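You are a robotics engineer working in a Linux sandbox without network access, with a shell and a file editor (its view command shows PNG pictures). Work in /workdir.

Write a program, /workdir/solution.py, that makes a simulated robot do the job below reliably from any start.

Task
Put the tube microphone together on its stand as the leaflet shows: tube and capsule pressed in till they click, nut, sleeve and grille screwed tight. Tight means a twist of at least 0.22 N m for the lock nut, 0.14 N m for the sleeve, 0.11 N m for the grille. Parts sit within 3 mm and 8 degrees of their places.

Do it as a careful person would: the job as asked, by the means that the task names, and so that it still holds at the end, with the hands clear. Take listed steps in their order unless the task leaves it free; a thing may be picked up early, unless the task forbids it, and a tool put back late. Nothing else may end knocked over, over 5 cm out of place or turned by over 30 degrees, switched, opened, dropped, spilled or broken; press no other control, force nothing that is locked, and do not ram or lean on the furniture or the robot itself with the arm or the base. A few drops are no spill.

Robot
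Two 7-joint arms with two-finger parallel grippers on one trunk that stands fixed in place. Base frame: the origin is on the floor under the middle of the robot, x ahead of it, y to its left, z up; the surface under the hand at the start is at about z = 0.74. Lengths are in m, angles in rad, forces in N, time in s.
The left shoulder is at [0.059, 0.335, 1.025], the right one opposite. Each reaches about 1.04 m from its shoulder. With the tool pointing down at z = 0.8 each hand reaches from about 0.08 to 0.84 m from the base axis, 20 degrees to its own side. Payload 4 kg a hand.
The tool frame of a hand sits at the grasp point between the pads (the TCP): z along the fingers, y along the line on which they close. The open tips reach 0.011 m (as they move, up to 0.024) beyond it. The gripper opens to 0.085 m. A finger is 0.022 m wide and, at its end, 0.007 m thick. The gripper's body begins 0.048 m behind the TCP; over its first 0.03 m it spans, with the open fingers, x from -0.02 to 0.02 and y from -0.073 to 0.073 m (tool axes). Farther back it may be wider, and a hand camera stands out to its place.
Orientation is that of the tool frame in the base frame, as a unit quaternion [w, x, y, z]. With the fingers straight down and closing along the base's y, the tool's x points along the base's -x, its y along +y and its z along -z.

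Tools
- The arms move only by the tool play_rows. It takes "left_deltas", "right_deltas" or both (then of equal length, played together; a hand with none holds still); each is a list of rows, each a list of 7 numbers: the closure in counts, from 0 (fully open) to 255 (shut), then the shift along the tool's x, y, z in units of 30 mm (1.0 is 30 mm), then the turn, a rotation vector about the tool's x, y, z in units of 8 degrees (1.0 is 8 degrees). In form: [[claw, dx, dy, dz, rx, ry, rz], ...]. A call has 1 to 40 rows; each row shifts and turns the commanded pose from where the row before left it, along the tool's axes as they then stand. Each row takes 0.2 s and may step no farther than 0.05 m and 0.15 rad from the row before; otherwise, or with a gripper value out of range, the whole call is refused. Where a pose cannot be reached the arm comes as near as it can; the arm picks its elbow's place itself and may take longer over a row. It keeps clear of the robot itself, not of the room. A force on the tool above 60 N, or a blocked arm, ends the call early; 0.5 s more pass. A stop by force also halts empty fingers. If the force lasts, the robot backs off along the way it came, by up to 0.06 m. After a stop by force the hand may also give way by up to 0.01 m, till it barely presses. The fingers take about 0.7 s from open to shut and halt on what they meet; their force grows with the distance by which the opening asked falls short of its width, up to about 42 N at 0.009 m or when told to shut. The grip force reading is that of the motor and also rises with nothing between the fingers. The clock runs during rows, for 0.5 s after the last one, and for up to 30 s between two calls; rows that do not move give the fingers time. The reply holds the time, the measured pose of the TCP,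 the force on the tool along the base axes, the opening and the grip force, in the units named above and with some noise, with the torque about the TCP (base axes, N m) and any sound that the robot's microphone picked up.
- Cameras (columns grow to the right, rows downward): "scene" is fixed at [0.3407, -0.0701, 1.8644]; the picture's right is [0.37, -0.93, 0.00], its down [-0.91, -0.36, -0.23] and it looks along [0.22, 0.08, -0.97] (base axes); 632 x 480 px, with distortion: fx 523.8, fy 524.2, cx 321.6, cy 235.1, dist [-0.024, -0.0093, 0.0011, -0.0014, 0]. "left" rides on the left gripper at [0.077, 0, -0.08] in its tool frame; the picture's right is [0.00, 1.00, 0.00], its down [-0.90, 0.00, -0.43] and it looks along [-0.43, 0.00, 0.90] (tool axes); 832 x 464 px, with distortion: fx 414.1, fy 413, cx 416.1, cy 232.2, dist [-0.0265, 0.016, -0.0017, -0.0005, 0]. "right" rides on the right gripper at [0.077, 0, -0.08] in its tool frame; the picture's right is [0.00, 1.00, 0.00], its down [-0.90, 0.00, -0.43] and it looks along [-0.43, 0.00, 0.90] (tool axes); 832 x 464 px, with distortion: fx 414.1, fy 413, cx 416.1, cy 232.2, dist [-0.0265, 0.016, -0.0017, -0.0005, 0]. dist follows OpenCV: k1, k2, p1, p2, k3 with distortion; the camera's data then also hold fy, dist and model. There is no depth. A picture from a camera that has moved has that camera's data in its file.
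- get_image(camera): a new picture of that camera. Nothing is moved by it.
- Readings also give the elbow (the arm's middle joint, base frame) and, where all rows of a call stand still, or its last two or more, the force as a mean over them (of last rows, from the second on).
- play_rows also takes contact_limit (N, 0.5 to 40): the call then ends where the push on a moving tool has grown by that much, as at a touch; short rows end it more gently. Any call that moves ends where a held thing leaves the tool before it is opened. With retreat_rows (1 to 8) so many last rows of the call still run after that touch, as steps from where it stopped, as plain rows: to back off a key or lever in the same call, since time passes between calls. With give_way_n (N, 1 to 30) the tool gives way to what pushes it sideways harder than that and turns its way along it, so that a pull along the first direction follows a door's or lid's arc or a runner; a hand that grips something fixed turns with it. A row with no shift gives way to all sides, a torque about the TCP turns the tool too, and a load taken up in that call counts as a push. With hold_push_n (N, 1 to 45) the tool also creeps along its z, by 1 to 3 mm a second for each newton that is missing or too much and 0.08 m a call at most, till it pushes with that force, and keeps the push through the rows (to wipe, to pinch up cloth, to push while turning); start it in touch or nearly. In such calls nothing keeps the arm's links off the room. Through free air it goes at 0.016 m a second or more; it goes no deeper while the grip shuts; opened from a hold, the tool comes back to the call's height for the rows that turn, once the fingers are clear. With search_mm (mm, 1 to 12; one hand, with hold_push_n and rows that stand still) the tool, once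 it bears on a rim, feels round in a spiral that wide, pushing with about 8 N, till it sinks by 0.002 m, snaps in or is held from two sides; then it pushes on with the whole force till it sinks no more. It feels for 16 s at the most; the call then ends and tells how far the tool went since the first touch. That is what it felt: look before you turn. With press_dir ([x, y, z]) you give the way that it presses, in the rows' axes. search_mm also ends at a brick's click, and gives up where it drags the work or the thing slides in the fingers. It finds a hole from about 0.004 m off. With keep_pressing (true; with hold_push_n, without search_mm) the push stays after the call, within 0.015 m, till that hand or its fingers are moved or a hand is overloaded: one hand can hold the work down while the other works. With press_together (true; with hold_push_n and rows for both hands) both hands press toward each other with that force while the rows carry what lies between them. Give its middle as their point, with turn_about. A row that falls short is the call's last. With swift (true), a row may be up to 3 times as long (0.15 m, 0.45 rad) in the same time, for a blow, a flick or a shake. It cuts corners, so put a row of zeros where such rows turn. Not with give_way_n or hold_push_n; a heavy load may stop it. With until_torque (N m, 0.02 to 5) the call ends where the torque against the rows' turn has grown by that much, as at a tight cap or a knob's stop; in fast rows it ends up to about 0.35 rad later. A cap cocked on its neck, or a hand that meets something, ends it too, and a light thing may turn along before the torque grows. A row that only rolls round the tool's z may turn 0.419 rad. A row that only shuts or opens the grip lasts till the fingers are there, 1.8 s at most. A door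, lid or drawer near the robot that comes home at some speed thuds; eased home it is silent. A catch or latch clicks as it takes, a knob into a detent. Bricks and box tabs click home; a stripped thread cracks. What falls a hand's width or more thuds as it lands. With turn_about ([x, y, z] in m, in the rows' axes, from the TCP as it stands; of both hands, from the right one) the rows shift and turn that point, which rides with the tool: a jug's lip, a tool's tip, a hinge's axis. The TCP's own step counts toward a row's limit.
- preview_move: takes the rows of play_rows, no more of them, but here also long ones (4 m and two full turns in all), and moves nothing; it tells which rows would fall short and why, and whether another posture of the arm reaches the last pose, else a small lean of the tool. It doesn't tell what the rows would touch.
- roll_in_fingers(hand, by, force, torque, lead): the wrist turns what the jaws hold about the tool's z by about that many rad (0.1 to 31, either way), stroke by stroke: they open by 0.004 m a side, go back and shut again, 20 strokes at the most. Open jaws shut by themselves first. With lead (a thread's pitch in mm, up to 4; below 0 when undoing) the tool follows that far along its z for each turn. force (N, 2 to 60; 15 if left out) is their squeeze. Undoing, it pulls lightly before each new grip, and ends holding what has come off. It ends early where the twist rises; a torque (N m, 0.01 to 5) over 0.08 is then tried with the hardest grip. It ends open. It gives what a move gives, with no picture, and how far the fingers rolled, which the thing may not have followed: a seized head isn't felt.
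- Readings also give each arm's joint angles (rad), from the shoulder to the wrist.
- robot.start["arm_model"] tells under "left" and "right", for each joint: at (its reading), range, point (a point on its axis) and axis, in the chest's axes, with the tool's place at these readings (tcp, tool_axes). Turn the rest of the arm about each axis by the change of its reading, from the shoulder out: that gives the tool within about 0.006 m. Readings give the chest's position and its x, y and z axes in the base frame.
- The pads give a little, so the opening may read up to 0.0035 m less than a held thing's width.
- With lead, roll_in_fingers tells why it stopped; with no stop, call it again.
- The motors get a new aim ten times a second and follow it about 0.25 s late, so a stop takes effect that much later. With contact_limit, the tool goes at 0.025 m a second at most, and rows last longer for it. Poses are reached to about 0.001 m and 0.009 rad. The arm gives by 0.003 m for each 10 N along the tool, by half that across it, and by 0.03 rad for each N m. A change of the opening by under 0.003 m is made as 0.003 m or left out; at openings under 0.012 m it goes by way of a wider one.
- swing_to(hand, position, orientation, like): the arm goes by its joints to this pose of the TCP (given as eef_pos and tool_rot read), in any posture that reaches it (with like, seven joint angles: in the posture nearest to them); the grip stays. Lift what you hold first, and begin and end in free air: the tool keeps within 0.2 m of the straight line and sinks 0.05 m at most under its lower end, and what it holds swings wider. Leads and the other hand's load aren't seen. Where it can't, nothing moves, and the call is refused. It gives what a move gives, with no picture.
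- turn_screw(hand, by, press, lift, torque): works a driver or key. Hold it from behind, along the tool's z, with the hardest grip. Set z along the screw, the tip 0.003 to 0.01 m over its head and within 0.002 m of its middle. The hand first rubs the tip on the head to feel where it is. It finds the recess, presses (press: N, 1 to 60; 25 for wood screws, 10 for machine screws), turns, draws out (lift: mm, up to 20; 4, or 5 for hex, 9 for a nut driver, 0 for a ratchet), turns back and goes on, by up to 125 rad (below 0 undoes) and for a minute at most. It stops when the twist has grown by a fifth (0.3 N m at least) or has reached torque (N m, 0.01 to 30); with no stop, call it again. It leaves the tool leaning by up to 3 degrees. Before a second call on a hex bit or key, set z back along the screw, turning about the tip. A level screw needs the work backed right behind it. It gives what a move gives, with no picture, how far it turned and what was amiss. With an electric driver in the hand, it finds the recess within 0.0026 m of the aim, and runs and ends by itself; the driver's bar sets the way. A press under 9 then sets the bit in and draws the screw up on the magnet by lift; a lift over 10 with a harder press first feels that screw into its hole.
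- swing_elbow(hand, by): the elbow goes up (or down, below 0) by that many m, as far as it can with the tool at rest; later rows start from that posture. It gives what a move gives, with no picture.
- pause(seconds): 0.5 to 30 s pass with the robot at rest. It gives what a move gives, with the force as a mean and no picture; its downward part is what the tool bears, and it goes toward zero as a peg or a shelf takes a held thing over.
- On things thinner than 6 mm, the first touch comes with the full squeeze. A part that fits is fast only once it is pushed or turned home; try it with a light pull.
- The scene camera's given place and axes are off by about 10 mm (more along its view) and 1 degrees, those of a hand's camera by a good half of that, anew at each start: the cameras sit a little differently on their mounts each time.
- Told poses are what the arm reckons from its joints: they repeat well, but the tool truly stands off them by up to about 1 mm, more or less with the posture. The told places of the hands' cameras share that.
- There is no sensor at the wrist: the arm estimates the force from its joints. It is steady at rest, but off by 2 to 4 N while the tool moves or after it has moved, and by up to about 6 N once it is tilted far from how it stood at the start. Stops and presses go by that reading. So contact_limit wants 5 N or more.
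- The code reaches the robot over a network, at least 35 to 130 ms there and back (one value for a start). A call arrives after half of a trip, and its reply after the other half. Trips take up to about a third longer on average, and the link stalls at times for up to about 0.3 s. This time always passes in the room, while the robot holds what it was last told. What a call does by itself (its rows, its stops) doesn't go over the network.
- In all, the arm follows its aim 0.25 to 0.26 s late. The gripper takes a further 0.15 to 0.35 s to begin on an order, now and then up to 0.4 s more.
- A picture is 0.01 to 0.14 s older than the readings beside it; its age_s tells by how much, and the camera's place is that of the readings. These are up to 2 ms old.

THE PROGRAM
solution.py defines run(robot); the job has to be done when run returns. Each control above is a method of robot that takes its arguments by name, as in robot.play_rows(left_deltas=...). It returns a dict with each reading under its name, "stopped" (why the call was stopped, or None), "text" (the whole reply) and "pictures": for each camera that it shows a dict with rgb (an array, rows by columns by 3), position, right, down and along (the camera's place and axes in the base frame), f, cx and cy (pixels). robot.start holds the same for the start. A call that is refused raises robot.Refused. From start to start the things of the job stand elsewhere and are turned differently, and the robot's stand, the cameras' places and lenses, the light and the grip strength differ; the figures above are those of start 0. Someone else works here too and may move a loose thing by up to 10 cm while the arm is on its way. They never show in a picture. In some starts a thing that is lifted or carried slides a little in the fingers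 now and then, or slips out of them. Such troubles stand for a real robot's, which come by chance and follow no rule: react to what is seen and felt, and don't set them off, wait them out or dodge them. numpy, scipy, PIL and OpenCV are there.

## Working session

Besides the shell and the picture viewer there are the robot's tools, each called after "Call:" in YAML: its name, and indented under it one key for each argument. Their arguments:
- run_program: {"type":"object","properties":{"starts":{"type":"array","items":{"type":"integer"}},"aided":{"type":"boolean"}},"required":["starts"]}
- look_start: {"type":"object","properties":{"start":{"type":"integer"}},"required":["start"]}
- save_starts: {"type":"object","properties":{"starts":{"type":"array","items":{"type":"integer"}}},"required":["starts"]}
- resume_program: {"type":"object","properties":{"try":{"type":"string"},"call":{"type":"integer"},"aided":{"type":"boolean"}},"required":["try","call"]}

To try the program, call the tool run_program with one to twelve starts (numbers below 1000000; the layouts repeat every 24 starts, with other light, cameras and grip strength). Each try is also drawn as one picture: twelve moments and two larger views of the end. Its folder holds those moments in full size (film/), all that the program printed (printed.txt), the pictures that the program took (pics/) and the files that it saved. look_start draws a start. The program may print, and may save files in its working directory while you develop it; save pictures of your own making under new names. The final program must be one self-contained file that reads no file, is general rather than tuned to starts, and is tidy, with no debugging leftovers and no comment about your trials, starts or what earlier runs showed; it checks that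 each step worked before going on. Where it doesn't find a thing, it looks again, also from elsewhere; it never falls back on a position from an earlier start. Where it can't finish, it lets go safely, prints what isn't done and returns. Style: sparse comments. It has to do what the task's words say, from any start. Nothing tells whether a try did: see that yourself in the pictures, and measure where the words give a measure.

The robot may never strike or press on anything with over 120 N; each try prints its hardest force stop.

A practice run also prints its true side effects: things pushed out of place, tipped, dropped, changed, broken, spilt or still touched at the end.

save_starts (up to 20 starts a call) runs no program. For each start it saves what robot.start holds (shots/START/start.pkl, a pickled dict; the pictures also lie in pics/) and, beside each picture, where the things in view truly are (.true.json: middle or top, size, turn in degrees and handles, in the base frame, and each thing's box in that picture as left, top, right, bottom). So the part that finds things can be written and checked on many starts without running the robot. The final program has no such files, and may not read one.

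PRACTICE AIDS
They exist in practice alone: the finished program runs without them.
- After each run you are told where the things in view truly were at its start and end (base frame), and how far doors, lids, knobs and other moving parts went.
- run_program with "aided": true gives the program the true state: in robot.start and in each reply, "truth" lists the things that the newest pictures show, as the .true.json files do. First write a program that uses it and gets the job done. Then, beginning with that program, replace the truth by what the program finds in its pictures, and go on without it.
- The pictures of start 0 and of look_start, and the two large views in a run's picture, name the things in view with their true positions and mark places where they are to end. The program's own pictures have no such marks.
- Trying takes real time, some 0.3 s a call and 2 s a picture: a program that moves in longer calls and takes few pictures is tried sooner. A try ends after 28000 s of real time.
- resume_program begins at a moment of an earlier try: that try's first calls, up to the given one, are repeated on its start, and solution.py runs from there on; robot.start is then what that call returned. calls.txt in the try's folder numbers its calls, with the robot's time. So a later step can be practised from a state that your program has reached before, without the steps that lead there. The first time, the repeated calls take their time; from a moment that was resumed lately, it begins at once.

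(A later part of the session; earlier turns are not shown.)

```bash
cd /workdir; cat src/40_arm.py src/50_plan.py
```

```text
# ---------------------------------------------------------------- arms

OPEN = 0.085
CAMERA = frame((0.077, 0, -0.08), turn(Y * -25.5 * DEG) @ turn(Z * 90 * DEG))
DOWN = turn(Y * np.pi)
ROOM = (Solids.one(frame((0, 0, 0.6)), (0.14, 0.38, 0.34))            # the trunk
        + Solids.one(frame((1.4, 0, 1)), (0.32, 2, 1))                 # the wall
        + Solids.one(frame((0.7, -1.1, 0.45)), (0.6, 0.5, 0.5)))       # the shelf beside the table


def rotations(axis, angle):
    k = np.cross(np.eye(3), axis)
    angle = np.asarray(angle)[..., None, None]
    return np.eye(3) + np.sin(angle) * k + (1 - np.cos(angle)) * (k @ k)


def times(matrix, vector):
    return (matrix @ np.asarray(vector)[..., None])[..., 0]


def dot(a, b):
    return (a * b).sum(-1)


def wrapped(angle):
    return (angle + np.pi) % (2 * np.pi) - np.pi


def angle_about(axis, a, b):
    return np.arctan2(dot(np.cross(a, b), axis), dot(a, b) - dot(a, axis) * dot(b, axis))


def angle_giving(m, axis, u, value, sign):
    """The turn of u about the axis after which its dot product with m has the value."""
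    fixed = dot(m, axis) * dot(u, axis)
    a, b = dot(m, u) - fixed, dot(m, np.cross(axis, u))
    ratio = (value - fixed) / np.hypot(a, b)
    return wrapped(np.arctan2(b, a) + sign * np.arccos(np.where(np.abs(ratio) <= 1, ratio, np.nan)))


class Chain:
    """Kinematics of one arm."""
    SWIVELS = np.repeat(np.linspace(-2.1, 2.1, 15), 2)
    FLIPS = np.tile([1, -1], 15)

    def __init__(self, start, side):
        model = start["arm_model"][side]
        moved = frame(start["chest position"], turn(turn_of(np.array(start["chest axes"]).T)))
        self.points, self.axes, self.limits = np.zeros((7, 3)), np.zeros((7, 3)), np.array(model["range"])
        for j, (point, axis, angle) in enumerate(zip(model["point"], unit(model["axis"]), model["at"])):
            self.points[j], self.axes[j] = apply(moved, point), moved[:3, :3] @ axis
            moved = moved @ frame(point) @ spin(axis, -angle) @ frame(-np.array(point))
        self.tool = moved @ frame(model["tcp"], turn(turn_of(np.array(model["tool_axes"]).T)))
        self.shoulder = self.points[0] + self.axes[0] * dot(self.points[1] - self.points[0], self.axes[0])
        self.wrist = apply(inv(self.tool), self.points[5])

    def forward(self, q):
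        """Tool poses and joint places for postures."""
        axes, shift, joints = np.eye(3), np.zeros(q.shape[:-1] + (3,)), []
        for j in range(7):
            joints.append(times(axes, self.points[j]) + shift)
            axes = axes @ rotations(self.axes[j], q[..., j])
            shift = joints[-1] - times(axes, self.points[j])
        tool = np.zeros(q.shape[:-1] + (4, 4))
        tool[..., :3, :3], tool[..., :3, 3] = axes @ self.tool[:3, :3], times(axes, self.tool[:3, 3]) + shift
        tool[..., 3, 3] = 1
        return tool, np.stack(joints, -2)

    def inverse(self, tools):
        """For each tool pose one posture for each elbow swivel and wrist flip; nan where there is none."""
        p, a = self.points, self.axes
        aim = (times(tools[..., :3, :3], self.wrist) + tools[..., :3, 3] - self.shoulder)[..., None, :]
        swivel = rotations(a[2], self.SWIVELS)
        fore, upper = p[5] - p[3], p[3] - p[2] - times(swivel.swapaxes(1, 2), self.shoulder - p[2])
        q4 = angle_giving(upper, a[3], fore, (dot(aim, aim) - dot(fore, fore) - dot(upper, upper)) / 2, 1)
        elbow = swivel @ rotations(a[3], q4)
        reach = times(elbow, fore) + times(swivel, upper)
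        q2 = angle_giving(Z, a[1], reach, aim[..., 2], np.sign(a[1, 1]))
        q1 = angle_about(a[0], times(rotations(a[1], q2), reach), aim)
        arm = rotations(a[0], q1) @ rotations(a[1], q2) @ elbow
        rest = arm.swapaxes(-1, -2) @ (tools[..., None, :3, :3] @ self.tool[:3, :3].T)
        last = times(rest, a[6])
        q6 = angle_giving(a[4], a[5], a[6], dot(last, a[4]), self.FLIPS)
        q5 = angle_about(a[4], times(rotations(a[5], q6), a[6]), last)
        roll = (rotations(a[4], q5) @ rotations(a[5], q6)).swapaxes(-1, -2) @ rest
        q7 = angle_about(a[6], a[5], times(roll, a[5]))
        return np.stack(np.broadcast_arrays(q1, q2, self.SWIVELS, q4, q5, q6, q7), -1)

    def bent(self, q, places):
        """Postures near the given ones that bring the TCP to the places."""
        for _ in range(6):
            tools = self.forward(q[:, None] + np.vstack([np.zeros(7), 1e-4 * np.eye(7)]))[0][..., :3, 3]
            slope = (tools[:, 1:] - tools[:, :1]) / 1e-4
            pull = np.linalg.solve(slope.swapaxes(1, 2) @ slope + 1e-3 * np.eye(3), (places - tools[:, 0])[..., None])
            q = np.clip(q + np.clip((slope @ pull)[..., 0], -0.4, 0.4), *(self.limits + [0.15, -0.15]).T)
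        return q

    def strain(self, q):
        """How awkward postures are: near a limit, stretched out or with the wrist in line."""
        room = np.minimum(q - self.limits[:, 0], self.limits[:, 1] - q)
        cost = (np.maximum(0.5 - room, 0) ** 2).sum(-1) * 8 + 0.15 * q[..., 2] ** 2
        cost += 3 * np.maximum(0.8 - q[..., 3], 0) + 2 * np.maximum(0.3 - np.abs(q[..., 5]), 0)
        return np.where(room.min(-1) > 0.13, cost, np.inf)


def gripper_balls(width):
    """Balls (x, y, z, radius) that cover the gripper with its camera; the first 24 are the pads."""
    half, tip = width / MM / 2, fingertip(width) / MM
    balls = [(x, side * (half + 3.5), tip - z, 3.5) for side in (1, -1) for x in (-7.5, 0, 7.5) for z in (3.5, 11, 20, 32)]
    for side in (1, -1):
        balls += [(0, side * (half + 8), tip - z, 8.5) for z in (22, 32)]
        balls += [(x, side * (half + 13), tip - 47, 12) for x in (-5, 5)]
        balls += [(0, side * (half + 22), tip - 58, 16), (0, side * (half / 2 + 32), -68, 22), (0, side * 26, -68, 23)]
        balls += [(62, side * 22, -160, 40)]
    balls += [(0, 0, -70, 24), (0, 0, -104, 44), (0, 0, -135, 46), (85, 0, -92, 32), (70, 0, -125, 32)]
    balls += [(0, 0, z, 54) for z in (-175, -220, -265, -310)]
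    return np.array(balls) * MM


def spread_over(tools, balls):
    return np.einsum("...ij,nj->...ni", tools[..., :3, :3], balls[:, :3]) + tools[..., None, :3, 3]


def link(a, b, radius):
    along = unit(b - a)
    across = unit(np.cross(along, np.eye(3)[np.abs(along).argmin()]))
    pose = frame((a + b) / 2, np.array([across, np.cross(along, across), along]).T)
    return Solids.one(pose, (radius, radius, norm(b - a) / 2 + radius * 0.8), True)


def between(a, b, step):
    return np.linspace(a, b, int(np.abs(b - a).max() / step) + 2)


class Hand:
    """One arm with its gripper and camera. Poses are in the frame in which its pictures are told."""

    def __init__(self, robot, side):
        self.robot, self.side, self.reading = robot, side, robot.start
        self.chain = Chain(robot.start, side)
        self.mount, self.table, self.offsets = np.eye(4), None, []
        self.asked, self.sounds = OPEN, ""
        self.cargo, self.grasp, self.load = None, None, np.zeros((0, 4))
        self.held, self.gripped, self.down = None, None, None
        self.note_offset(robot.start["pictures"][side])
        self.other, self.aim, self.doubt = None, self.told(), 1

    def note_offset(self, picture):
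        self.offsets.append(picture["position"] - apply(self.told(), CAMERA[:3, 3]))

    def read(self, name):
        return np.array(self.reading[f"{self.side}_{name}"])

    def told(self):
        return frame(self.read("eef_pos"), Rotation.from_quat(np.roll(self.read("tool_rot"), -1)).as_matrix())

    @property
    def pose(self):
        return shifted(self.told(), np.mean(self.offsets, 0))

    @property
    def posture(self):
        return self.read("joint angles")

    @property
    def width(self):
        return float(np.clip(self.read("gripper_width"), 0, OPEN))

    def call(self, control, **arguments):
        try:
            self.reading = self.other.reading = getattr(self.robot, control)(**arguments)
        except self.robot.Refused as refusal:
            raise Trouble(f"{control} was refused: {refusal}") from None
        self.sounds = self.other.sounds = f"{self.sounds}{self.reading.get('heard') or ''}"
        return self.reading

    def take(self, name, grasp, pose):
        """Notes that the fingers have shut on a part with this pose; they bring it to their middle."""
        self.cargo, self.grasp, self.held = name, grasp, inv(self.pose) @ pose
        self.held[1, 3] -= apply(self.held, PARTS[name].middle)[1]
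        self.gripped, self.down = self.held, -self.pose[2, :3]
        points = np.vstack([SHAPES[name].edges, SHAPES[name].skin])[:, :3]
        points = points[np.unique(np.round(points / 0.02), axis=0, return_index=True)[1]]
        self.load = np.c_[apply(self.held, points), np.full(len(points), 4 * MM)]

    def holds(self, width):
        return self.read("gripper_force") > 1.2 and abs(self.width + MM - width) < 4.5 * MM

    def let_go(self, opening):
        self.cargo, self.load = None, np.zeros((0, 4))
        self.grip(opening)

    def solids(self):
        joints, pose, half = self.chain.forward(self.posture)[1], self.pose, self.width / 2
        tip = fingertip(self.width)
        hand = Solids.one(frame((0, 0, -0.063)), (0.02, half / 2 + 0.052, 0.015))
        hand += Solids.one(frame((0.065, 0, -0.15)), (0.04, 0.05, 0.045))
        for side in (1, -1):
            hand += Solids.one(frame((0, side * (half + 0.0035), tip - 0.0188)), (0.011, 0.0035, 0.0188))
            hand += Solids.one(frame((0, side * (half + 0.008), tip - 0.027)), (0.008, 0.007, 0.014))
            hand += Solids.one(frame((0, side * (half + 0.018), tip - 0.052)), (0.016, 0.019, 0.014))
        arm = link(joints[1], joints[3], 0.06) + link(joints[3], joints[5], 0.05)
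        return hand.at(pose) + arm + link(joints[5], apply(pose, (0, 0, -0.115)), 0.046)

    def camera_solid(self):
        return Solids.one(self.pose @ frame((0.085, 0, -0.092)), (0.025, 0.025, 0.025))

    # ------------------------------------------------------------ planning

    def arm_gap(self, joints, solids):
        """Least distance of upper arm and forearm from the solids and the table."""
        shares = np.linspace(0, 1, 6)[:, None]
        elbow = joints[..., None, 3, :]
        points = np.concatenate([elbow + (joints[..., None, 1, :] - elbow) * shares[:4],
                                 elbow + (joints[..., None, 5, :] - elbow) * shares], -2)
        return np.minimum(solids.distance(points), points[..., 2] - TABLE - 0.01).min(-1) - 0.06

    def gap(self, q, solids):
        """Least distance of arm, gripper and load from the solids and from what may lie on the table."""
        tools, joints = self.chain.forward(q)
        balls = np.vstack([gripper_balls(self.width)[::-1][:30], gripper_balls(self.width)[:24:4], self.load])
        points = spread_over(tools, balls)
        hand = np.minimum(solids.distance(points), points[..., 2] - TABLE - 0.005) - balls[:, 3]
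        return np.minimum(hand.min(-1), self.arm_gap(joints, solids))

    def rate(self, paths, solids):
        """Cost of each straight path of tool poses, and the best posture in which to start it."""
        q = self.chain.inverse(paths)
        cost = self.chain.strain(q).max(1)
        jump = np.nan_to_num(np.abs(np.diff(q, axis=1)).max((1, 3), initial=0), nan=9)
        cost += np.where(jump < 1.0, jump, np.inf) + 0.06 * np.nan_to_num(np.abs(q[:, 0] - self.posture)).sum(-1)
        order = np.argsort(cost, axis=1)[:, :5]
        cost = np.take_along_axis(cost, order, 1)
        q = np.take_along_axis(q, order[:, None, :, None], 2).swapaxes(1, 2)
        live = np.isfinite(cost)
        gap = self.arm_gap(self.chain.forward(q[live][:, [0, -1]])[1], solids).min(1)
        cost[live] += np.where(gap > 0.015, 25 * np.maximum(0.06 - gap, 0), np.inf)
        best = cost.argmin(1)
        return cost[np.arange(len(cost)), best], q[np.arange(len(cost)), best, 0]

    def route(self, goal, solids):
        """Postures from here to the goal between which the joints can go straight."""
        ends = np.array([self.posture, goal])
        near_ends = self.gap(ends, solids) - 0.003

        def free(a, b):
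            q = between(a, b, 0.04)
            away = np.abs(q[:, None] - ends).max(2)
            return (self.gap(q, solids) > np.minimum((near_ends + 0.04 * away).min(1), 0.025)).all()

        def shortened(path):
            short, at = [], 0
            while at < len(path) - 1:
                at = next(j for j in range(len(path) - 1, at, -1) if j == at + 1 or free(path[at], path[j]))
                short.append(path[at])
            return short

        if free(*ends):
            return [goal]
        shares = np.array([0.06, 0.28, 0.5, 0.72, 0.94])[:, None]
        a, b = self.chain.forward(ends)[0][:, :3, 3]
        for lift, back in sorted(itertools.product((0, 0.025, 0.05, 0.08, 0.12, 0.18), (0, 0.06, 0.12)), key=sum):
            places = a + (b - a) * shares + Z * lift - X * back * np.sin(np.pi * shares)
            path = [ends[0], *self.chain.bent(ends[0] + (ends[1] - ends[0]) * shares, places), goal]
            if all(map(free, path, path[1:])):
                return shortened(path)
        chance = np.random.default_rng(0)
        trees = [[[ends[0]]], [[ends[1]]]]
        for k in range(1500):
            own, far = trees[k % 2], trees[1 - k % 2]
            wish = ends[0] + (ends[1] - ends[0]) * chance.uniform(-0.1, 1.1, 7) + chance.normal(0, 0.3 + k / 1500, 7)
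            wish = np.clip(wish - np.eye(7)[1] * chance.uniform(0, 0.4), *(self.chain.limits + [0.2, -0.2]).T)
            branch = min(own, key=lambda path: norm(path[-1] - wish))
            wish = branch[-1] + (wish - branch[-1]) * min(1, chance.uniform(0.3, 2) / norm(wish - branch[-1]))
            if not free(branch[-1], wish):
                continue
            own.append(branch + [wish])
            meeting = min(far, key=lambda path: norm(path[-1] - wish))
            if free(wish, meeting[-1]):
                return shortened((own[-1] + meeting[::-1])[::-1 if k % 2 else 1])
        raise Trouble(f"no free way for the {self.side} arm")

    # ------------------------------------------------------------ moving

    def swing(self, tools, postures):
        """To the last of the poses by the joints; where that is refused, halfway and on, or through all of them."""
        pose, half = tools[-1], len(tools) // 2
        place = pose[:3, 3] - np.mean(self.offsets, 0)
        try:
            reply = self.call("swing_to", hand=self.side, position=place.tolist(), like=postures[-1].tolist(),
                              orientation=np.roll(Rotation.from_matrix(pose[:3, :3]).as_quat(), 1).tolist())
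        except Trouble:
            if half < 4:
                return self.move(pose)
            self.swing(tools[:half + 1], postures[:half + 1])
            return self.swing(tools[half:], postures[half:])
        self.aim, self.doubt = frame(place, pose[:3, :3]), 0
        if reply["stopped"]:
< truncated lines 300-403 >
..., 0, 40, 21, 4),
    "tube": Part(10.5, 57, [22, 14, 28], 9, 0, 79.5, 7, 4),
    "sleeve": Part(23, 86, [38, 50, 22], 16, 0, 78, 57, 5.8),
    "capsule": Part(12, 29, [9.5], 9, 0, 158, 6, 3.7),
    "grille": Part(23, 58, [8, 17], 16, 0, 156, 31, 5.8),
    "filter": Part(6, 212, [80, 66], 12, SOCKET, 17, 22, 19),
}
KEYED = {"mount": (0,), "filter": (0, np.pi)}
BEARERS = {"body": "mount", "tube": "body", "sleeve": "body", "capsule": "sleeve", "grille": "sleeve"}
STAND_OFF, RISE, FILTER_FOOT = 0.08, 0.04, 4 * MM


class Bench:
    """Where the things are: loose ones in the room's frame, fitted ones on the base."""

    def __init__(self):
        self.poses, self.fitted, self.missing = {}, {}, set(SHAPES)

    def shape(self, name):
        if name != "base":
            return SHAPES[name]
        rig = Shape().join(SHAPES["base"], np.eye(4))
        for part, seat in self.fitted.items():
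            rig.join(SHAPES[part], seat)
        return rig

    def pose(self, name):
        return self.poses["base"] @ self.fitted[name] if name in self.fitted else self.poses[name]

    def seat(self, name):
        aside = self.fitted[BEARERS[name]][:3, 3] * (1, 1, 0) if BEARERS.get(name) in self.fitted else 0
        return self.poses["base"] @ shifted(PARTS[name].seat, aside)

    def names(self, without):
        return [name for name in [*self.poses, *self.fitted] if name not in without]

    def hulls(self, *without):
        return sum((SHAPES[name].hull.at(self.pose(name)) for name in self.names(without)), Solids())

    def screens(self, *without):
        without = {*without, *self.missing}
        without |= set(self.fitted) if "base" in without else set()
        return sum((SHAPES[name].solids.at(self.pose(name)) for name in self.names(without)), Solids())

    def free_spots(self, name, near):
        """A few roomy places on the table within easy reach."""
        points = table_points(0.03, TABLE)
        points = points[(np.abs(points[:, :2] - (0.5, 0.07)) < (0.15, 0.4)).all(1)]
        room = self.hulls(name).distance(points + 0.02 * Z) - PARTS[name].length / 2
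        worth, spots = np.minimum(room, 0.08) - 0.06 * norm(points - near), []
        for _ in range(3):
            spots.append(points[worth.argmax()])
            worth[norm(points - spots[-1]) < 0.1] = -1
        return spots


def stands(pose):
    return abs(pose[2, 2]) > 0.95


def level(pose):
    """The same pose turned about its axis so that, if it lies, its x axis points up."""
    if stands(pose):
        return pose
    side = unit(np.cross(pose[:3, 2], Z))
    return frame(pose[:3, 3], np.array([np.cross(side, pose[:3, 2]), side, pose[:3, 2]]).T)


def backed(tools, by):
    return tools @ frame(-Z * by)


def raised(tools, by):
    return frame(Z * by) @ tools


def spins(angles):
    return np.array([spin(Z, angle) for angle in angles])


def clearance(paths, width, solids, floor=TABLE):
    """For each path of tool poses, the least gap of the gripper to the solids; negative if it meets the floor."""
    balls = gripper_balls(width)
    points = spread_over(paths, balls)
    gap, live = np.full(len(paths), -1.0), (points[..., 2] - balls[:, 3]).min((1, 2)) > floor
    if live.any():
        margins = np.where(np.arange(len(balls)) < 24, 0, 2 * MM)
        gap[live] = (solids.distance(points[live]) - balls[:, 3] - margins).min((1, 2))
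    return gap


def crowding(gap):
    return np.where(gap > 0.5 * MM, 3 * np.maximum(1 - gap / (10 * MM), 0) ** 2, np.inf)


class Grasp:
    """A way to hold a part: the tool's pose in its frame, the width between the pads and how it is liked."""

    def __init__(self, tool, width, cost, key):
        self.tool, self.width, self.cost, self.key = tool, width, cost, key


class Move:
    """A tool pose with the opening and the posture in which to go for it."""

    def __init__(self, cost, tool, opening, posture):
        self.cost, self.tool, self.opening, self.posture = cost, tool, opening, posture


class Plan:
    def __init__(self, cost=np.inf, hand=None, grasp=None, pick=None, place=None):
        self.cost, self.hand, self.grasp, self.pick, self.place = cost, hand, grasp, pick, place


def cheapest(options):
    return min(options, key=lambda option: option.cost, default=Plan())


def side_grasps(name, pose):
    """Grasps on the round wall of a part as it rests."""
    part, grasps = PARTS[name], []
    flipped = stands(pose) and pose[2, 2] < 0
    if flipped:
        leans = (45, 60)
    elif stands(pose):
        leans = (75, 85, 60) if name == "filter" else (0, 10, 20, 35, 50, 70)
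    else:
        leans = (45, 60, 30, 90, 120, 135) if name in ("ring", "nut", "body") else (75, 90, 60, 45, 105, 120, 135)
    for lean, k, shallow in itertools.product({*leans, *(-a for a in leans)}, range(len(part.lows)), (0, 1)):
        sin, cos = abs(np.sin(lean * DEG)), abs(np.cos(lean * DEG))
        bite = 5.5 * MM if shallow else part.bite
        if (flipped or not stands(pose)) and not (name == "filter" and shallow):
            bite = min(bite, (part.radius - 2 * MM - 11 * MM * cos) / sin)
        if bite > 3 * MM and not (shallow and bite < 5 * MM):
            tool = part.tool(lean * DEG, part.lows[k], bite)
            cost = 0.8 * abs(abs(lean) - leans[0]) * DEG + 0.4 * k + 0.8 * shallow
            if lean < -40:  # the camera would hang below the hand, and see little of the seat
                cost += 2 if name == "filter" else 0.7
            grasps.append(Grasp(part.flipped @ tool if flipped else tool, 2 * part.radius, cost, (lean, k)))
    return sorted(grasps, key=lambda grasp: grasp.cost)


def end_grasps(name, pose):
    """Grasps on both ends of a lying part, for one that lies too close beside something."""
    part = PARTS[name]
    if stands(pose) or part.length > OPEN - 0.015:
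        return []
    across = frame(part.middle) @ spin(Y, 90 * DEG)
    return [Grasp(across @ frame((0, aside * MM, 0), DOWN) @ spin(Z, side * 90 * DEG) @ frame(Z * (bite - fingertip(part.length))),
                  part.length, 1.5 + abs(aside) / 8 + k, ("ends", side))
            for k, bite in enumerate((min(part.radius - 3 * MM, 9 * MM), 4 * MM))
            for aside, side in itertools.product((0, 3.5, -3.5, 7, -7), (1, -1))]


def rated(hand, paths, cost, solids):
    """Adds the arm's cost to that of the paths; also gives the postures to start them in."""
    postures, live = np.zeros((len(paths), 7)), np.isfinite(cost)
    cost = cost.copy()
    if live.any():
        arm, postures[live] = hand.rate(paths[live], solids)
        cost[live] += arm
    return cost, postures


def rate_reaches(tools, local, name, width, others, gaps):
    """Rates tool poses as places to shut or open the fingers on a part, coming or going along the tool's z."""
    sweeps, own = (np.stack([backed(poses, by) for by in (0, 0.012, 0.03, 0.055, STAND_OFF)], 1) for poses in (tools, local))
    shut = crowding(clearance(np.stack([raised(tools, by) for by in (0, 0.025, 0.05)], 1), width, others) + 2 * MM)
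    live = np.isfinite(shut)
    openings = np.minimum(width + np.array(gaps) * MM, OPEN)
    costs = np.full((len(gaps), len(tools)), np.inf)
    for k, opening in enumerate(openings if live.any() else ()):
        gap = np.minimum(clearance(sweeps[live], opening, others),
                         clearance(own[live], opening, SHAPES[name].hull, -np.inf) + 3 * MM)
        costs[k, live] = crowding(gap) + 0.5 * (1 - gaps[k] / max(gaps)) ** 2
    return np.maximum(costs.min(0), shut), openings[costs.argmin(0)]


def rate_picks(hand, bench, name, grasp, turns):
    """A Move for each turn about the part's axis from which it may be picked up."""
    pose, others = level(bench.poses[name]), bench.hulls(name) + ROOM
    local = spins(turns) @ grasp.tool
    tools = pose @ local
    cost, openings = rate_reaches(tools, local, name, grasp.width, others, (24, 14, 8))
    cost += 0 if stands(pose) else 2.5 * np.abs(dot(tools[:, :3, 2], pose[:3, 1]))
    paths = np.stack([backed(tools, STAND_OFF), backed(tools, STAND_OFF / 2), tools, raised(tools, 0.05)], 1)
    cost, postures = rated(hand, paths, cost, others)
    return [Move(*row) for row in zip(cost, tools, openings, postures)]


def rate_places(hand, bench, name, grasp, targets, turns, rise):
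    """A Move for each target and each turn about the part's axis with which it may be lowered there."""
    others = bench.hulls(name) + ROOM
    local = np.tile(spins(turns) @ grasp.tool, (len(targets), 1, 1))
    tools = np.repeat(targets, len(turns), 0) @ local
    cost, openings = rate_reaches(tools, local, name, grasp.width, others, (14, 8))
    paths = np.stack([raised(tools, rise), raised(tools, rise / 2), tools, backed(tools, 0.05)], 1)
    live = np.isfinite(cost)
    cost[live] += crowding(clearance(paths[live, :2], grasp.width, others) + 4 * MM)
    cost, postures = rated(hand, paths, cost, others)
    return [Move(*row) for row in zip(cost, tools, openings, postures)]


ROUND = np.arange(24) * 15 * DEG


def plan_transfer(hands, bench, name, dislike):
    """The best way to bring a part from where it rests to its seat."""
    best, turns = Plan(), np.arange(144) * 2.5 * DEG if name == "filter" else ROUND
    for grasp, hand in itertools.product(side_grasps(name, bench.poses[name]), hands):
        cost = grasp.cost + dislike[hand.side, grasp.key]
        if cost + 0.7 > best.cost:
            continue
        picks = rate_picks(hand, bench, name, grasp, turns)
        if cost + cheapest(picks).cost >= best.cost:
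            continue
        places = rate_places(hand, bench, name, grasp, [bench.seat(name)], turns, PARTS[name].sinks + RISE)
        if name in KEYED:
            pairs = [(pick, places[(k + round(angle / turns[1])) % len(turns)])
                     for k, pick in enumerate(picks) for angle in KEYED[name]]
        else:
            pairs = [(cheapest(picks), cheapest(places))]
        best = cheapest([best] + [Plan(cost + a.cost + b.cost, hand, grasp, a, b) for a, b in pairs])
    return best


def rate_lays(hand, bench, name, grasp, near):
    """The best Move that stands or lays a held part on a free spot of the table, or the filter in its holder."""
    part, moves = PARTS[name], []
    if name == "filter" and "holder" in bench.poses:
        moves += rate_places(hand, bench, name, grasp, [raised(bench.poses["holder"], FILTER_FOOT)], KEYED[name], 0.05)
    for rest, usual, possible in ((np.eye(4), part.squat, part.radius > 0.013), (part.lying, not part.squat, name != "mount")):
        targets = [frame(spot) @ turned @ rest for spot in bench.free_spots(name, near) for turned in spins(ROUND[::3])]
        for move in rate_places(hand, bench, name, grasp, np.array(targets), (0, np.pi), 0.05) if possible else ():
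            move.cost += not usual
            moves.append(move)
    return cheapest(moves)


def plan_shift(hands, bench, name, dislike):
    """The best way to take a part out of an awkward place and put it down where it is easy to grip."""
    pose, best = bench.poses[name], Plan()
    turns = ROUND if stands(pose) else np.r_[-6:7, 18:31] * 7.5 * DEG
    grasps = [] if stands(pose) and name == "filter" else side_grasps(name, pose) + end_grasps(name, pose)
    plans = [Plan(0.3 * grasp.cost + dislike[hand.side, grasp.key], hand, grasp,
                  cheapest(rate_picks(hand, bench, name, grasp, turns))) for grasp in grasps for hand in hands]
    for plan in sorted(plans, key=lambda plan: plan.cost + plan.pick.cost):
        if plan.cost + plan.pick.cost + 0.5 >= best.cost:
            break
        plan.cost += plan.pick.cost + rate_lays(plan.hand, bench, name, plan.grasp, pose[:3, 3]).cost
        best = cheapest([best, plan])
    return best


def plan_push(hands, bench, name):
    """How to push on the top of a seated part with the shut fingers."""
    top, others, plans = raised(bench.seat(name), PARTS[name].length), bench.hulls(name) + ROOM, []
    for lean, hand in itertools.product((0, 12, -12, 25, -25), hands):
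        local = spins(ROUND) @ spin(Y, lean * DEG) @ backed(frame(axes=DOWN), fingertip(0))
        paths = np.stack([raised(top @ local, by) for by in (0.05, 0.025, 0)], 1)
        cost, postures = rated(hand, paths, crowding(clearance(paths, 0, others)), others)
        k = cost.argmin()
        plans.append(Plan(cost[k] + 0.04 * abs(lean), hand, None, Move(cost[k], paths[k, -1], 0, postures[k])))
    return cheapest(plans)


def plan_strokes(hands, bench, name, low, bite):
    """How to turn a part on its seat clockwise: the plan's pick is where a stroke begins, its place how far it goes."""
    part, others, step = PARTS[name], bench.hulls(name) + ROOM, 10 * DEG
    best = Plan()
    for lean, hand in itertools.product((0, 8, -8, 16, -16, 25, -25, 35, -35, 50, -50), hands):
        if 0.8 + 0.03 * abs(lean) > best.cost:
            break
        local = spins(-np.arange(36) * step) @ part.tool(lean * DEG, low, bite)
        tools = bench.seat(name) @ local
        crowd, _ = rate_reaches(tools, local, name, 2 * part.radius, others, (12,))
        q = hand.chain.inverse(np.stack([tools, raised(tools, 0.01), backed(tools, 0.05)], 1))
        cost = hand.chain.strain(q).max(1) + crowd[:, None]
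        q, live = q[:, 0], np.isfinite(cost)
        cost[live] += np.where(hand.arm_gap(hand.chain.forward(q[live])[1], others) > 0.03, 0, np.inf)
        smooth = np.nan_to_num(np.abs(np.roll(q, -1, 0) - q), nan=9).max(2) < 0.45
        worst = cost
        for count in range(1, 29 if lean == 0 else 15):
            worst = np.maximum(np.where(np.roll(smooth, 1 - count, 0), worst, np.inf), np.roll(cost, -count, 0))
            k, branch = np.unravel_index(worst.argmin(), worst.shape)
            total = worst[k, branch] + 3 / (count * step) + 0.03 * abs(lean)
            if total < best.cost:
                start = Move(total, tools[k], 2 * part.radius + 0.012, q[k, branch])
                best = Plan(total, hand, Grasp(local[k], 2 * part.radius, 0, lean), start, count * step)
    return best


def rate_looks(hand, bench, point, distance, tilts, without):
    """Moves that point the hand's camera at a point."""
    tools = []
    for tilt, way in [(t * DEG, w) for t in tilts for w in (ROUND[::2] if t else [0])]:
        tipped = turn(np.array([np.cos(way), np.sin(way), 0]) * tilt)
        tools += [frame(point, tipped @ turn(Z * roll) @ DOWN) @ frame(-Z * distance) @ inv(CAMERA) for roll in ROUND[::2]]
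    tools, solids = np.array(tools), bench.hulls() + ROOM
    cost = crowding(clearance(tools[:, None], OPEN, solids, TABLE + 0.055) / 3 - 5 * MM)
    screens = bench.screens(*without)
    around = point + 0.015 * np.array([X, Y, -X, -Y, Z])
    cost += [2 * screens.hide(around, (tool @ CAMERA)[:3, 3]).mean() if np.isfinite(c) else 0 for tool, c in zip(tools, cost)]
    cost, postures = rated(hand, tools[:, None], cost, solids)
    return [Move(c, tool, OPEN, q) for c, tool, q in zip(cost, tools, postures) if np.isfinite(c)]
```

```bash
cd /workdir; cat src/55_scout.py
```

```text
# ---------------------------------------------------------------- getting about and keeping track of things

LOOKS = {"base": (BLACK, 0.06), "holder": (WOOD, 0.035), "filter": (BLACK, 0.035), "leaflet": (PALE, 0.06),
         "sleeve": (TEAL, 0.023), "ring": (RED, 0.012), "mount": (BLACK, 0.03), "body": (BRASS, 0.018),
         "grille": (GREY, 0.022), "capsule": (BRASS, 0.012), "tube": (GREY, 0.012), "nut": (PALE, 0.012)}
STATIONS = {"left": [(0.42, 0.42), (0.64, 0.42), (0.62, 0.14)], "right": [(0.40, 0.08), (0.42, -0.22), (0.64, -0.2)]}
SURVEY_TURNS = (0, 80 * DEG, -80 * DEG)
FAR_EDGE = Solids.one(frame((1.2, 0, TABLE)), (0.255, 1, 0.2))
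UNEXPLORED = Solids.one(frame((0.7, 0.1, 0.85)), (0.4, 0.7, 0.11))


def rests(name, upset):
    """Poses in which a thing may rest on the table, each with whether its turn counts."""
    if name not in PARTS:
        return [(np.eye(4), True)]
    part = PARTS[name]
    upright, flipped, lying = (np.eye(4), name in KEYED), (part.flipped, name in KEYED), (part.lying, True)
    usual = [upright if part.squat else lying]
    unusual = {"ring": [], "filter": [], "tube": [], "mount": [flipped], "capsule": [flipped], "grille": [upright]}
    return usual + unusual.get(name, [flipped, lying if part.squat else upright]) if upset else usual


class Scout:
    """Moves the arms about the bench and finds out where the things are."""

    def __init__(self, robot):
        self.bench, self.parked, self.unexplored = Bench(), set(), UNEXPLORED
        self.hands = [Hand(robot, side) for side in HANDS]
        self.hands[0].other, self.hands[1].other = self.hands[::-1]

    def obstacles(self, hand):
        return self.bench.hulls() + self.unexplored + ROOM + hand.other.solids() + hand.other.camera_solid()

    def park(self, hand):
        if hand.side not in self.parked:
            place = (0.27, 0.52 if hand.side == "left" else -0.52, 1.1)
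            tools = np.array([frame(place, turn(Z * angle) @ DOWN) for angle in ROUND[::3]])
            cost, postures = hand.rate(tools[:, None], ROOM)
            hand.travel(tools[cost.argmin()], postures[cost.argmin()], self.obstacles(hand))
            self.parked.add(hand.side)

    def go(self, hand, tool, posture):
        self.park(hand.other)
        self.parked.discard(hand.side)
        hand.travel(tool, posture, self.obstacles(hand))

    def nearest_hand(self, point):
        """The handiest one to look at a point with; the filter would cover half of a picture."""
        return min(self.hands, key=lambda hand: norm(hand.chain.shoulder - point)
                   + 0.25 * (hand.side in self.parked) + (hand.cargo == "filter"))

    # ------------------------------------------------------------ taking pictures

    def glance(self, hand, doubt=False):
        """A picture; it also tells how the part in the fingers sits now."""
        view = hand.picture()
        if hand.cargo:
            hand.held = hand.held if hand.cargo == "filter" else self.fit_held(hand, view, doubt)
            view.blockers += SHAPES[hand.cargo].solids.at(view.tool @ hand.held)
        return view

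    def fit_held(self, hand, view, doubt):
        """The held part's pose in the tool frame. It may have slid the way its weight pulled, or any way if in doubt."""
        shape, screens, axes = SHAPES[hand.cargo], self.bench.screens(), view.tool[:3, :3]
        pulls, hand.down = unit(np.linspace(hand.down, -axes[2], 4) * (1, 0, 1)), -axes[2]
        slides = (pulls[:, None] * np.arange(1.5, 9, 0.5)[:, None] * MM).reshape(-1, 3)
        slides = grid(6 * MM, 0.6 * MM, (X, Z)) if doubt else slides
        poses = [view.tool @ hand.gripped]
        poses.append(seek(shape, poses, [view], slides @ axes.T, screens, most=400)[0])
        spread = np.array([6e-4, 3e-4, 6e-4, 0.002, 0.002, 0.002]) * shape.contrast
        if hand.cargo in KEYED:
            spread[5] = 0.02
        (kept, support), (slid, better) = (refine(shape, pose, [view], spread, view.tool, screens) for pose in poses)
        if better > 1.12 * support + 0.01 and apart(kept, slid)[0] > MM:
            hand.gripped, kept = inv(view.tool) @ poses[1], slid
        return inv(view.tool) @ kept

    def views_of(self, hand, point, distance, tilts, without=()):
        """A view of a point for each of the tilts, from as different sides as may be."""
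        moves, views = rate_looks(hand, self.bench, point, distance, (0, 15, 30, 45), without), []
        for tilt in tilts if moves else ():
            def cost(move):
                along = (move.tool @ CAMERA)[:3, 2]
                alike = [2 * dot(along, view.pose[:3, 2]) - 1.5 * apart(move.tool, view.tool)[1] for view in views]
                return move.cost + 4 * abs(np.arccos(-along[2] * 0.9999) - tilt * DEG) + max(alike, default=0)
            move = min(moves, key=cost)
            self.go(hand, move.tool, move.posture)
            views.append(self.glance(hand))
        return views

    def survey(self, hand, yaw):
        views = []
        for x, y in STATIONS[hand.side]:
            tool = frame((x, y, TABLE + 0.3), turn(Z * yaw) @ DOWN)
            cost, postures = hand.rate(tool[None, None], self.bench.hulls() + ROOM)
            if np.isfinite(cost[0]):
                self.go(hand, tool, postures[0])
                views.append(self.glance(hand))
        return views

    # ------------------------------------------------------------ finding things

    def explore(self):
        """Finds the base, learns from it how the cameras sit, and finds everything else."""
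        views = {hand: [] for hand in self.hands}
        for yaw in SURVEY_TURNS:
            for hand in self.hands:
                views[hand] += self.survey(hand, yaw)
            if "base" in self.bench.missing:
                self.first_sight(views)
            if "base" not in self.bench.missing:
                self.review(sum(views.values(), []), yaw != 0)
            if not self.bench.missing:
                break
        if "base" in self.bench.missing:
            raise Trouble("the stand base was not found")
        self.unexplored = Solids()
        for hand in self.hands[::-1]:
            self.calibrate(hand)

    def first_sight(self, views):
        for hand, own in views.items():
            hand.table = np.median([view.table_colour() for view in own], 0)
            for view in own:
                view.table = hand.table
        colour, patch = LOOKS["base"]
        for place in blobs(colour, patch, 0.012, sum(views.values(), []), Solids(), 3):
            fits = {hand: calibrate(own, frame((*place[:2], TABLE))) for hand, own in views.items()}
            _, base, support, _ = max(fits.values(), key=lambda fit: fit[2])
            if support > 0.2:
                self.bench.poses["base"] = base
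                self.bench.missing.discard("base")
                for hand, own in views.items():
                    hand.mount = fits[hand][0]
                    for view in own:
                        view.mount = hand.mount
                return

    def calibrate(self, hand):
        for _ in range(3):
            middle = apply(self.bench.poses["base"], (DISC * MM, 0, 0.02))
            views = self.views_of(hand, middle, 0.23, (15, 15, 40), ("base",))
            if not views:
                return
            mount, base, support, latest = calibrate(views, self.bench.poses["base"])
            if support > 0.2 and latest > 0.4 * support:
                hand.mount, self.bench.poses["base"] = mount, base
                return
            self.find("base", middle)

    def review(self, views, upset=True):
        """Notes which things the views show to be gone, and looks in them for all that are missing."""
        bench = self.bench
        bench.missing |= {name for name, pose in bench.poses.items()
                          if name != "base" and absent(SHAPES[name], pose, views, bench.screens(name))}
        for name in LOOKS:
            if name in bench.missing:
                sighting = self.hunt(name, views, upset)
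                if sighting.credible:
                    bench.poses[name] = sighting.pose
                    bench.missing.discard(name)

    def hunt(self, name, views, upset):
        shape, screens = self.bench.shape(name), self.bench.screens(name)
        if name == "filter" and "holder" in self.bench.poses:
            sighting = settle(shape, raised(self.bench.poses["holder"], FILTER_FOOT), views, screens, 0, 2 * MM, 0.01)
            if sighting.credible:
                return sighting
        hulls = self.bench.hulls(name, *self.bench.missing, *self.bench.fitted) + FAR_EDGE if name in PARTS else Solids()
        return hunt(shape, rests(name, upset), views, screens, hulls, *LOOKS[name])

    def find(self, name, near):
        """Looks for a thing that is not where it was: first about there, then everywhere."""
        self.bench.missing.add(name)
        near = np.r_[near[:2], TABLE]
        self.review(self.views_of(self.nearest_hand(near), near, 0.36, (15, 15)) or self.survey(self.hands[0], 0))
        for yaw in SURVEY_TURNS:
            if name in self.bench.missing:
                self.review(sum((self.survey(hand, yaw) for hand in self.hands), []))
        if name in self.bench.missing:
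            raise Trouble(f"the {name} was not found")
        if name == "base":
            self.orient_base()

    def orient_base(self):
        """Finds from close by how the base is turned, which hardly shows from afar."""
        bench = self.bench
        shape, screens, pose = bench.shape("base"), bench.screens("base"), bench.poses["base"]
        middle = apply(pose, X * DISC * MM)
        views = self.views_of(self.nearest_hand(middle), raised(pose, 0.04)[:3, 3], 0.26, (30, 30), ("base", *bench.fitted))
        if views:
            pose = seek(SHAPES["base"], [pose], views, grid(0.02, 0.002), screens, 3)[0]
            turns = turned_about(pose, apply(pose, X * DISC * MM), np.arange(120) * 3 * DEG)
            pose = seek(shape, turns, views, grid(0.004, 0.002), screens, 2, 600)[0]
            bench.poses["base"] = refine(shape, pose, views, (3e-3, 3e-3, 3e-4, 1e-4, 1e-4, 0.05), None, screens, (5, 4, 3, 2, 2, 1.5))[0]

    def spot(self, name, view, reach, anywhere=False):
        """Fits a loose thing about where it is thought to be; tells whether it is there."""
        shape, pose, screens = self.bench.shape(name), self.bench.poses[name], self.bench.screens(name)
        if name == "filter" and self.in_holder():
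            self.spot("holder", view, reach)
            self.bench.poses[name] = pose = raised(self.bench.poses["holder"], FILTER_FOOT)
            return settle(shape, pose, [view], screens, 0, 2 * MM, 0.01).credible
        perched = name in PARTS and apply(pose, shape.edges[:, :3])[:, 2].min() > TABLE + 0.009
        swing = 7 * DEG if name not in PARTS or name in KEYED or not stands(pose) else 0
        sightings = [settle(shape, pose, [view], screens, swing, reach, *(0.04, 0.002) * int(perched))]
        if anywhere:
            middle = apply(sightings[0].pose, PARTS[name].middle)
            if not stands(pose) and name != "tube":
                sightings.append(settle(shape, turned_about(sightings[0].pose, middle, [np.pi])[0], [view], screens, swing, reach))
            other = self.hunt(name, [view], False)
            if other.credible and not perched and norm(apply(other.pose, PARTS[name].middle) - middle) > 5 * MM:
                sightings.append(Sighting(other.pose, 0.85 * other.support, other.colour))
        sighting = best_of(sightings)
        if sighting.credible:
            self.bench.poses[name] = sighting.pose
        return sighting.credible

    def in_holder(self):
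        poses = self.bench.poses
        return "holder" in poses and stands(poses["filter"]) and apart(poses["holder"], poses["filter"])[0] < 0.012

    def sight_base(self, views, name):
        """Fits the base, and the part on which another is to sit; tells whether the newest view shows the base there."""
        bench = self.bench
        shape, screens, known = bench.shape("base"), bench.screens("base"), bench.poses["base"]
        spread = (1e-3, 1e-3, 3e-4, 1e-4, 1e-4, 0.006 if name in ("mount", "nut", "filter") else 1e-4)
        pose, support = refine(shape, known, views, spread, None, screens, (4, 3, 2, 2, 1.5, 1.5))
        if len(views) == 1:
            nudged = seek(shape, [known], views, grid(6 * MM, MM), screens, 2)[0]
            nudged, better = refine(shape, nudged, views, spread, None, screens, (3, 2, 2, 1.5, 1.5))
            pose = nudged if better > 1.2 * support + 0.02 else pose
        if refine(shape, pose, views[-1:], np.zeros(6), None, screens, (2,))[1] < (0.11 if len(views) == 1 else 0.07):
            return len(views[-1].outline(shape, known, screens)[0]) < 40
        bench.poses["base"], below = pose, BEARERS.get(name)
        if below:
            spread = (3e-4, 3e-4, 1e-5, 1e-5, 1e-5, 0.005)
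            bench.fitted[below] = inv(pose) @ refine(SHAPES[below], bench.pose(below), views, spread, None, bench.screens(below))[0]
        return True

    def sight_seated(self, name, views, askew):
        """Fits a part on or over its seat."""
        part, shape, screens = PARTS[name], SHAPES[name], self.bench.screens(name)
        seat = self.bench.seat(name)
        poses, shifts = [seat], np.arange(-3 * MM, min(part.sinks, 0.03) + 6 * MM, 0.7 * MM)[:, None] * Z
        if askew:
            poses += [seat @ spin(np.array([np.cos(way), np.sin(way), 0]), tip * DEG) for way in ROUND[::3] for tip in (8, 16)]
            shifts = (shifts[::2, None] + grid(6 * MM, 1.5 * MM)).reshape(-1, 3)
        pose = seek(shape, poses, views, shifts, screens, most=300)[0]
        spread = (1e-3, 1e-3, 3e-3, 0.03, 0.03, 0.03) if askew else (4e-4, 4e-4, 3e-3, 0.005, 0.005, 0.02)
        pose, support = refine(shape, pose, views, spread, None, screens)
        return Sighting(pose, support, colour_match(shape, pose, views, screens)[0])
```

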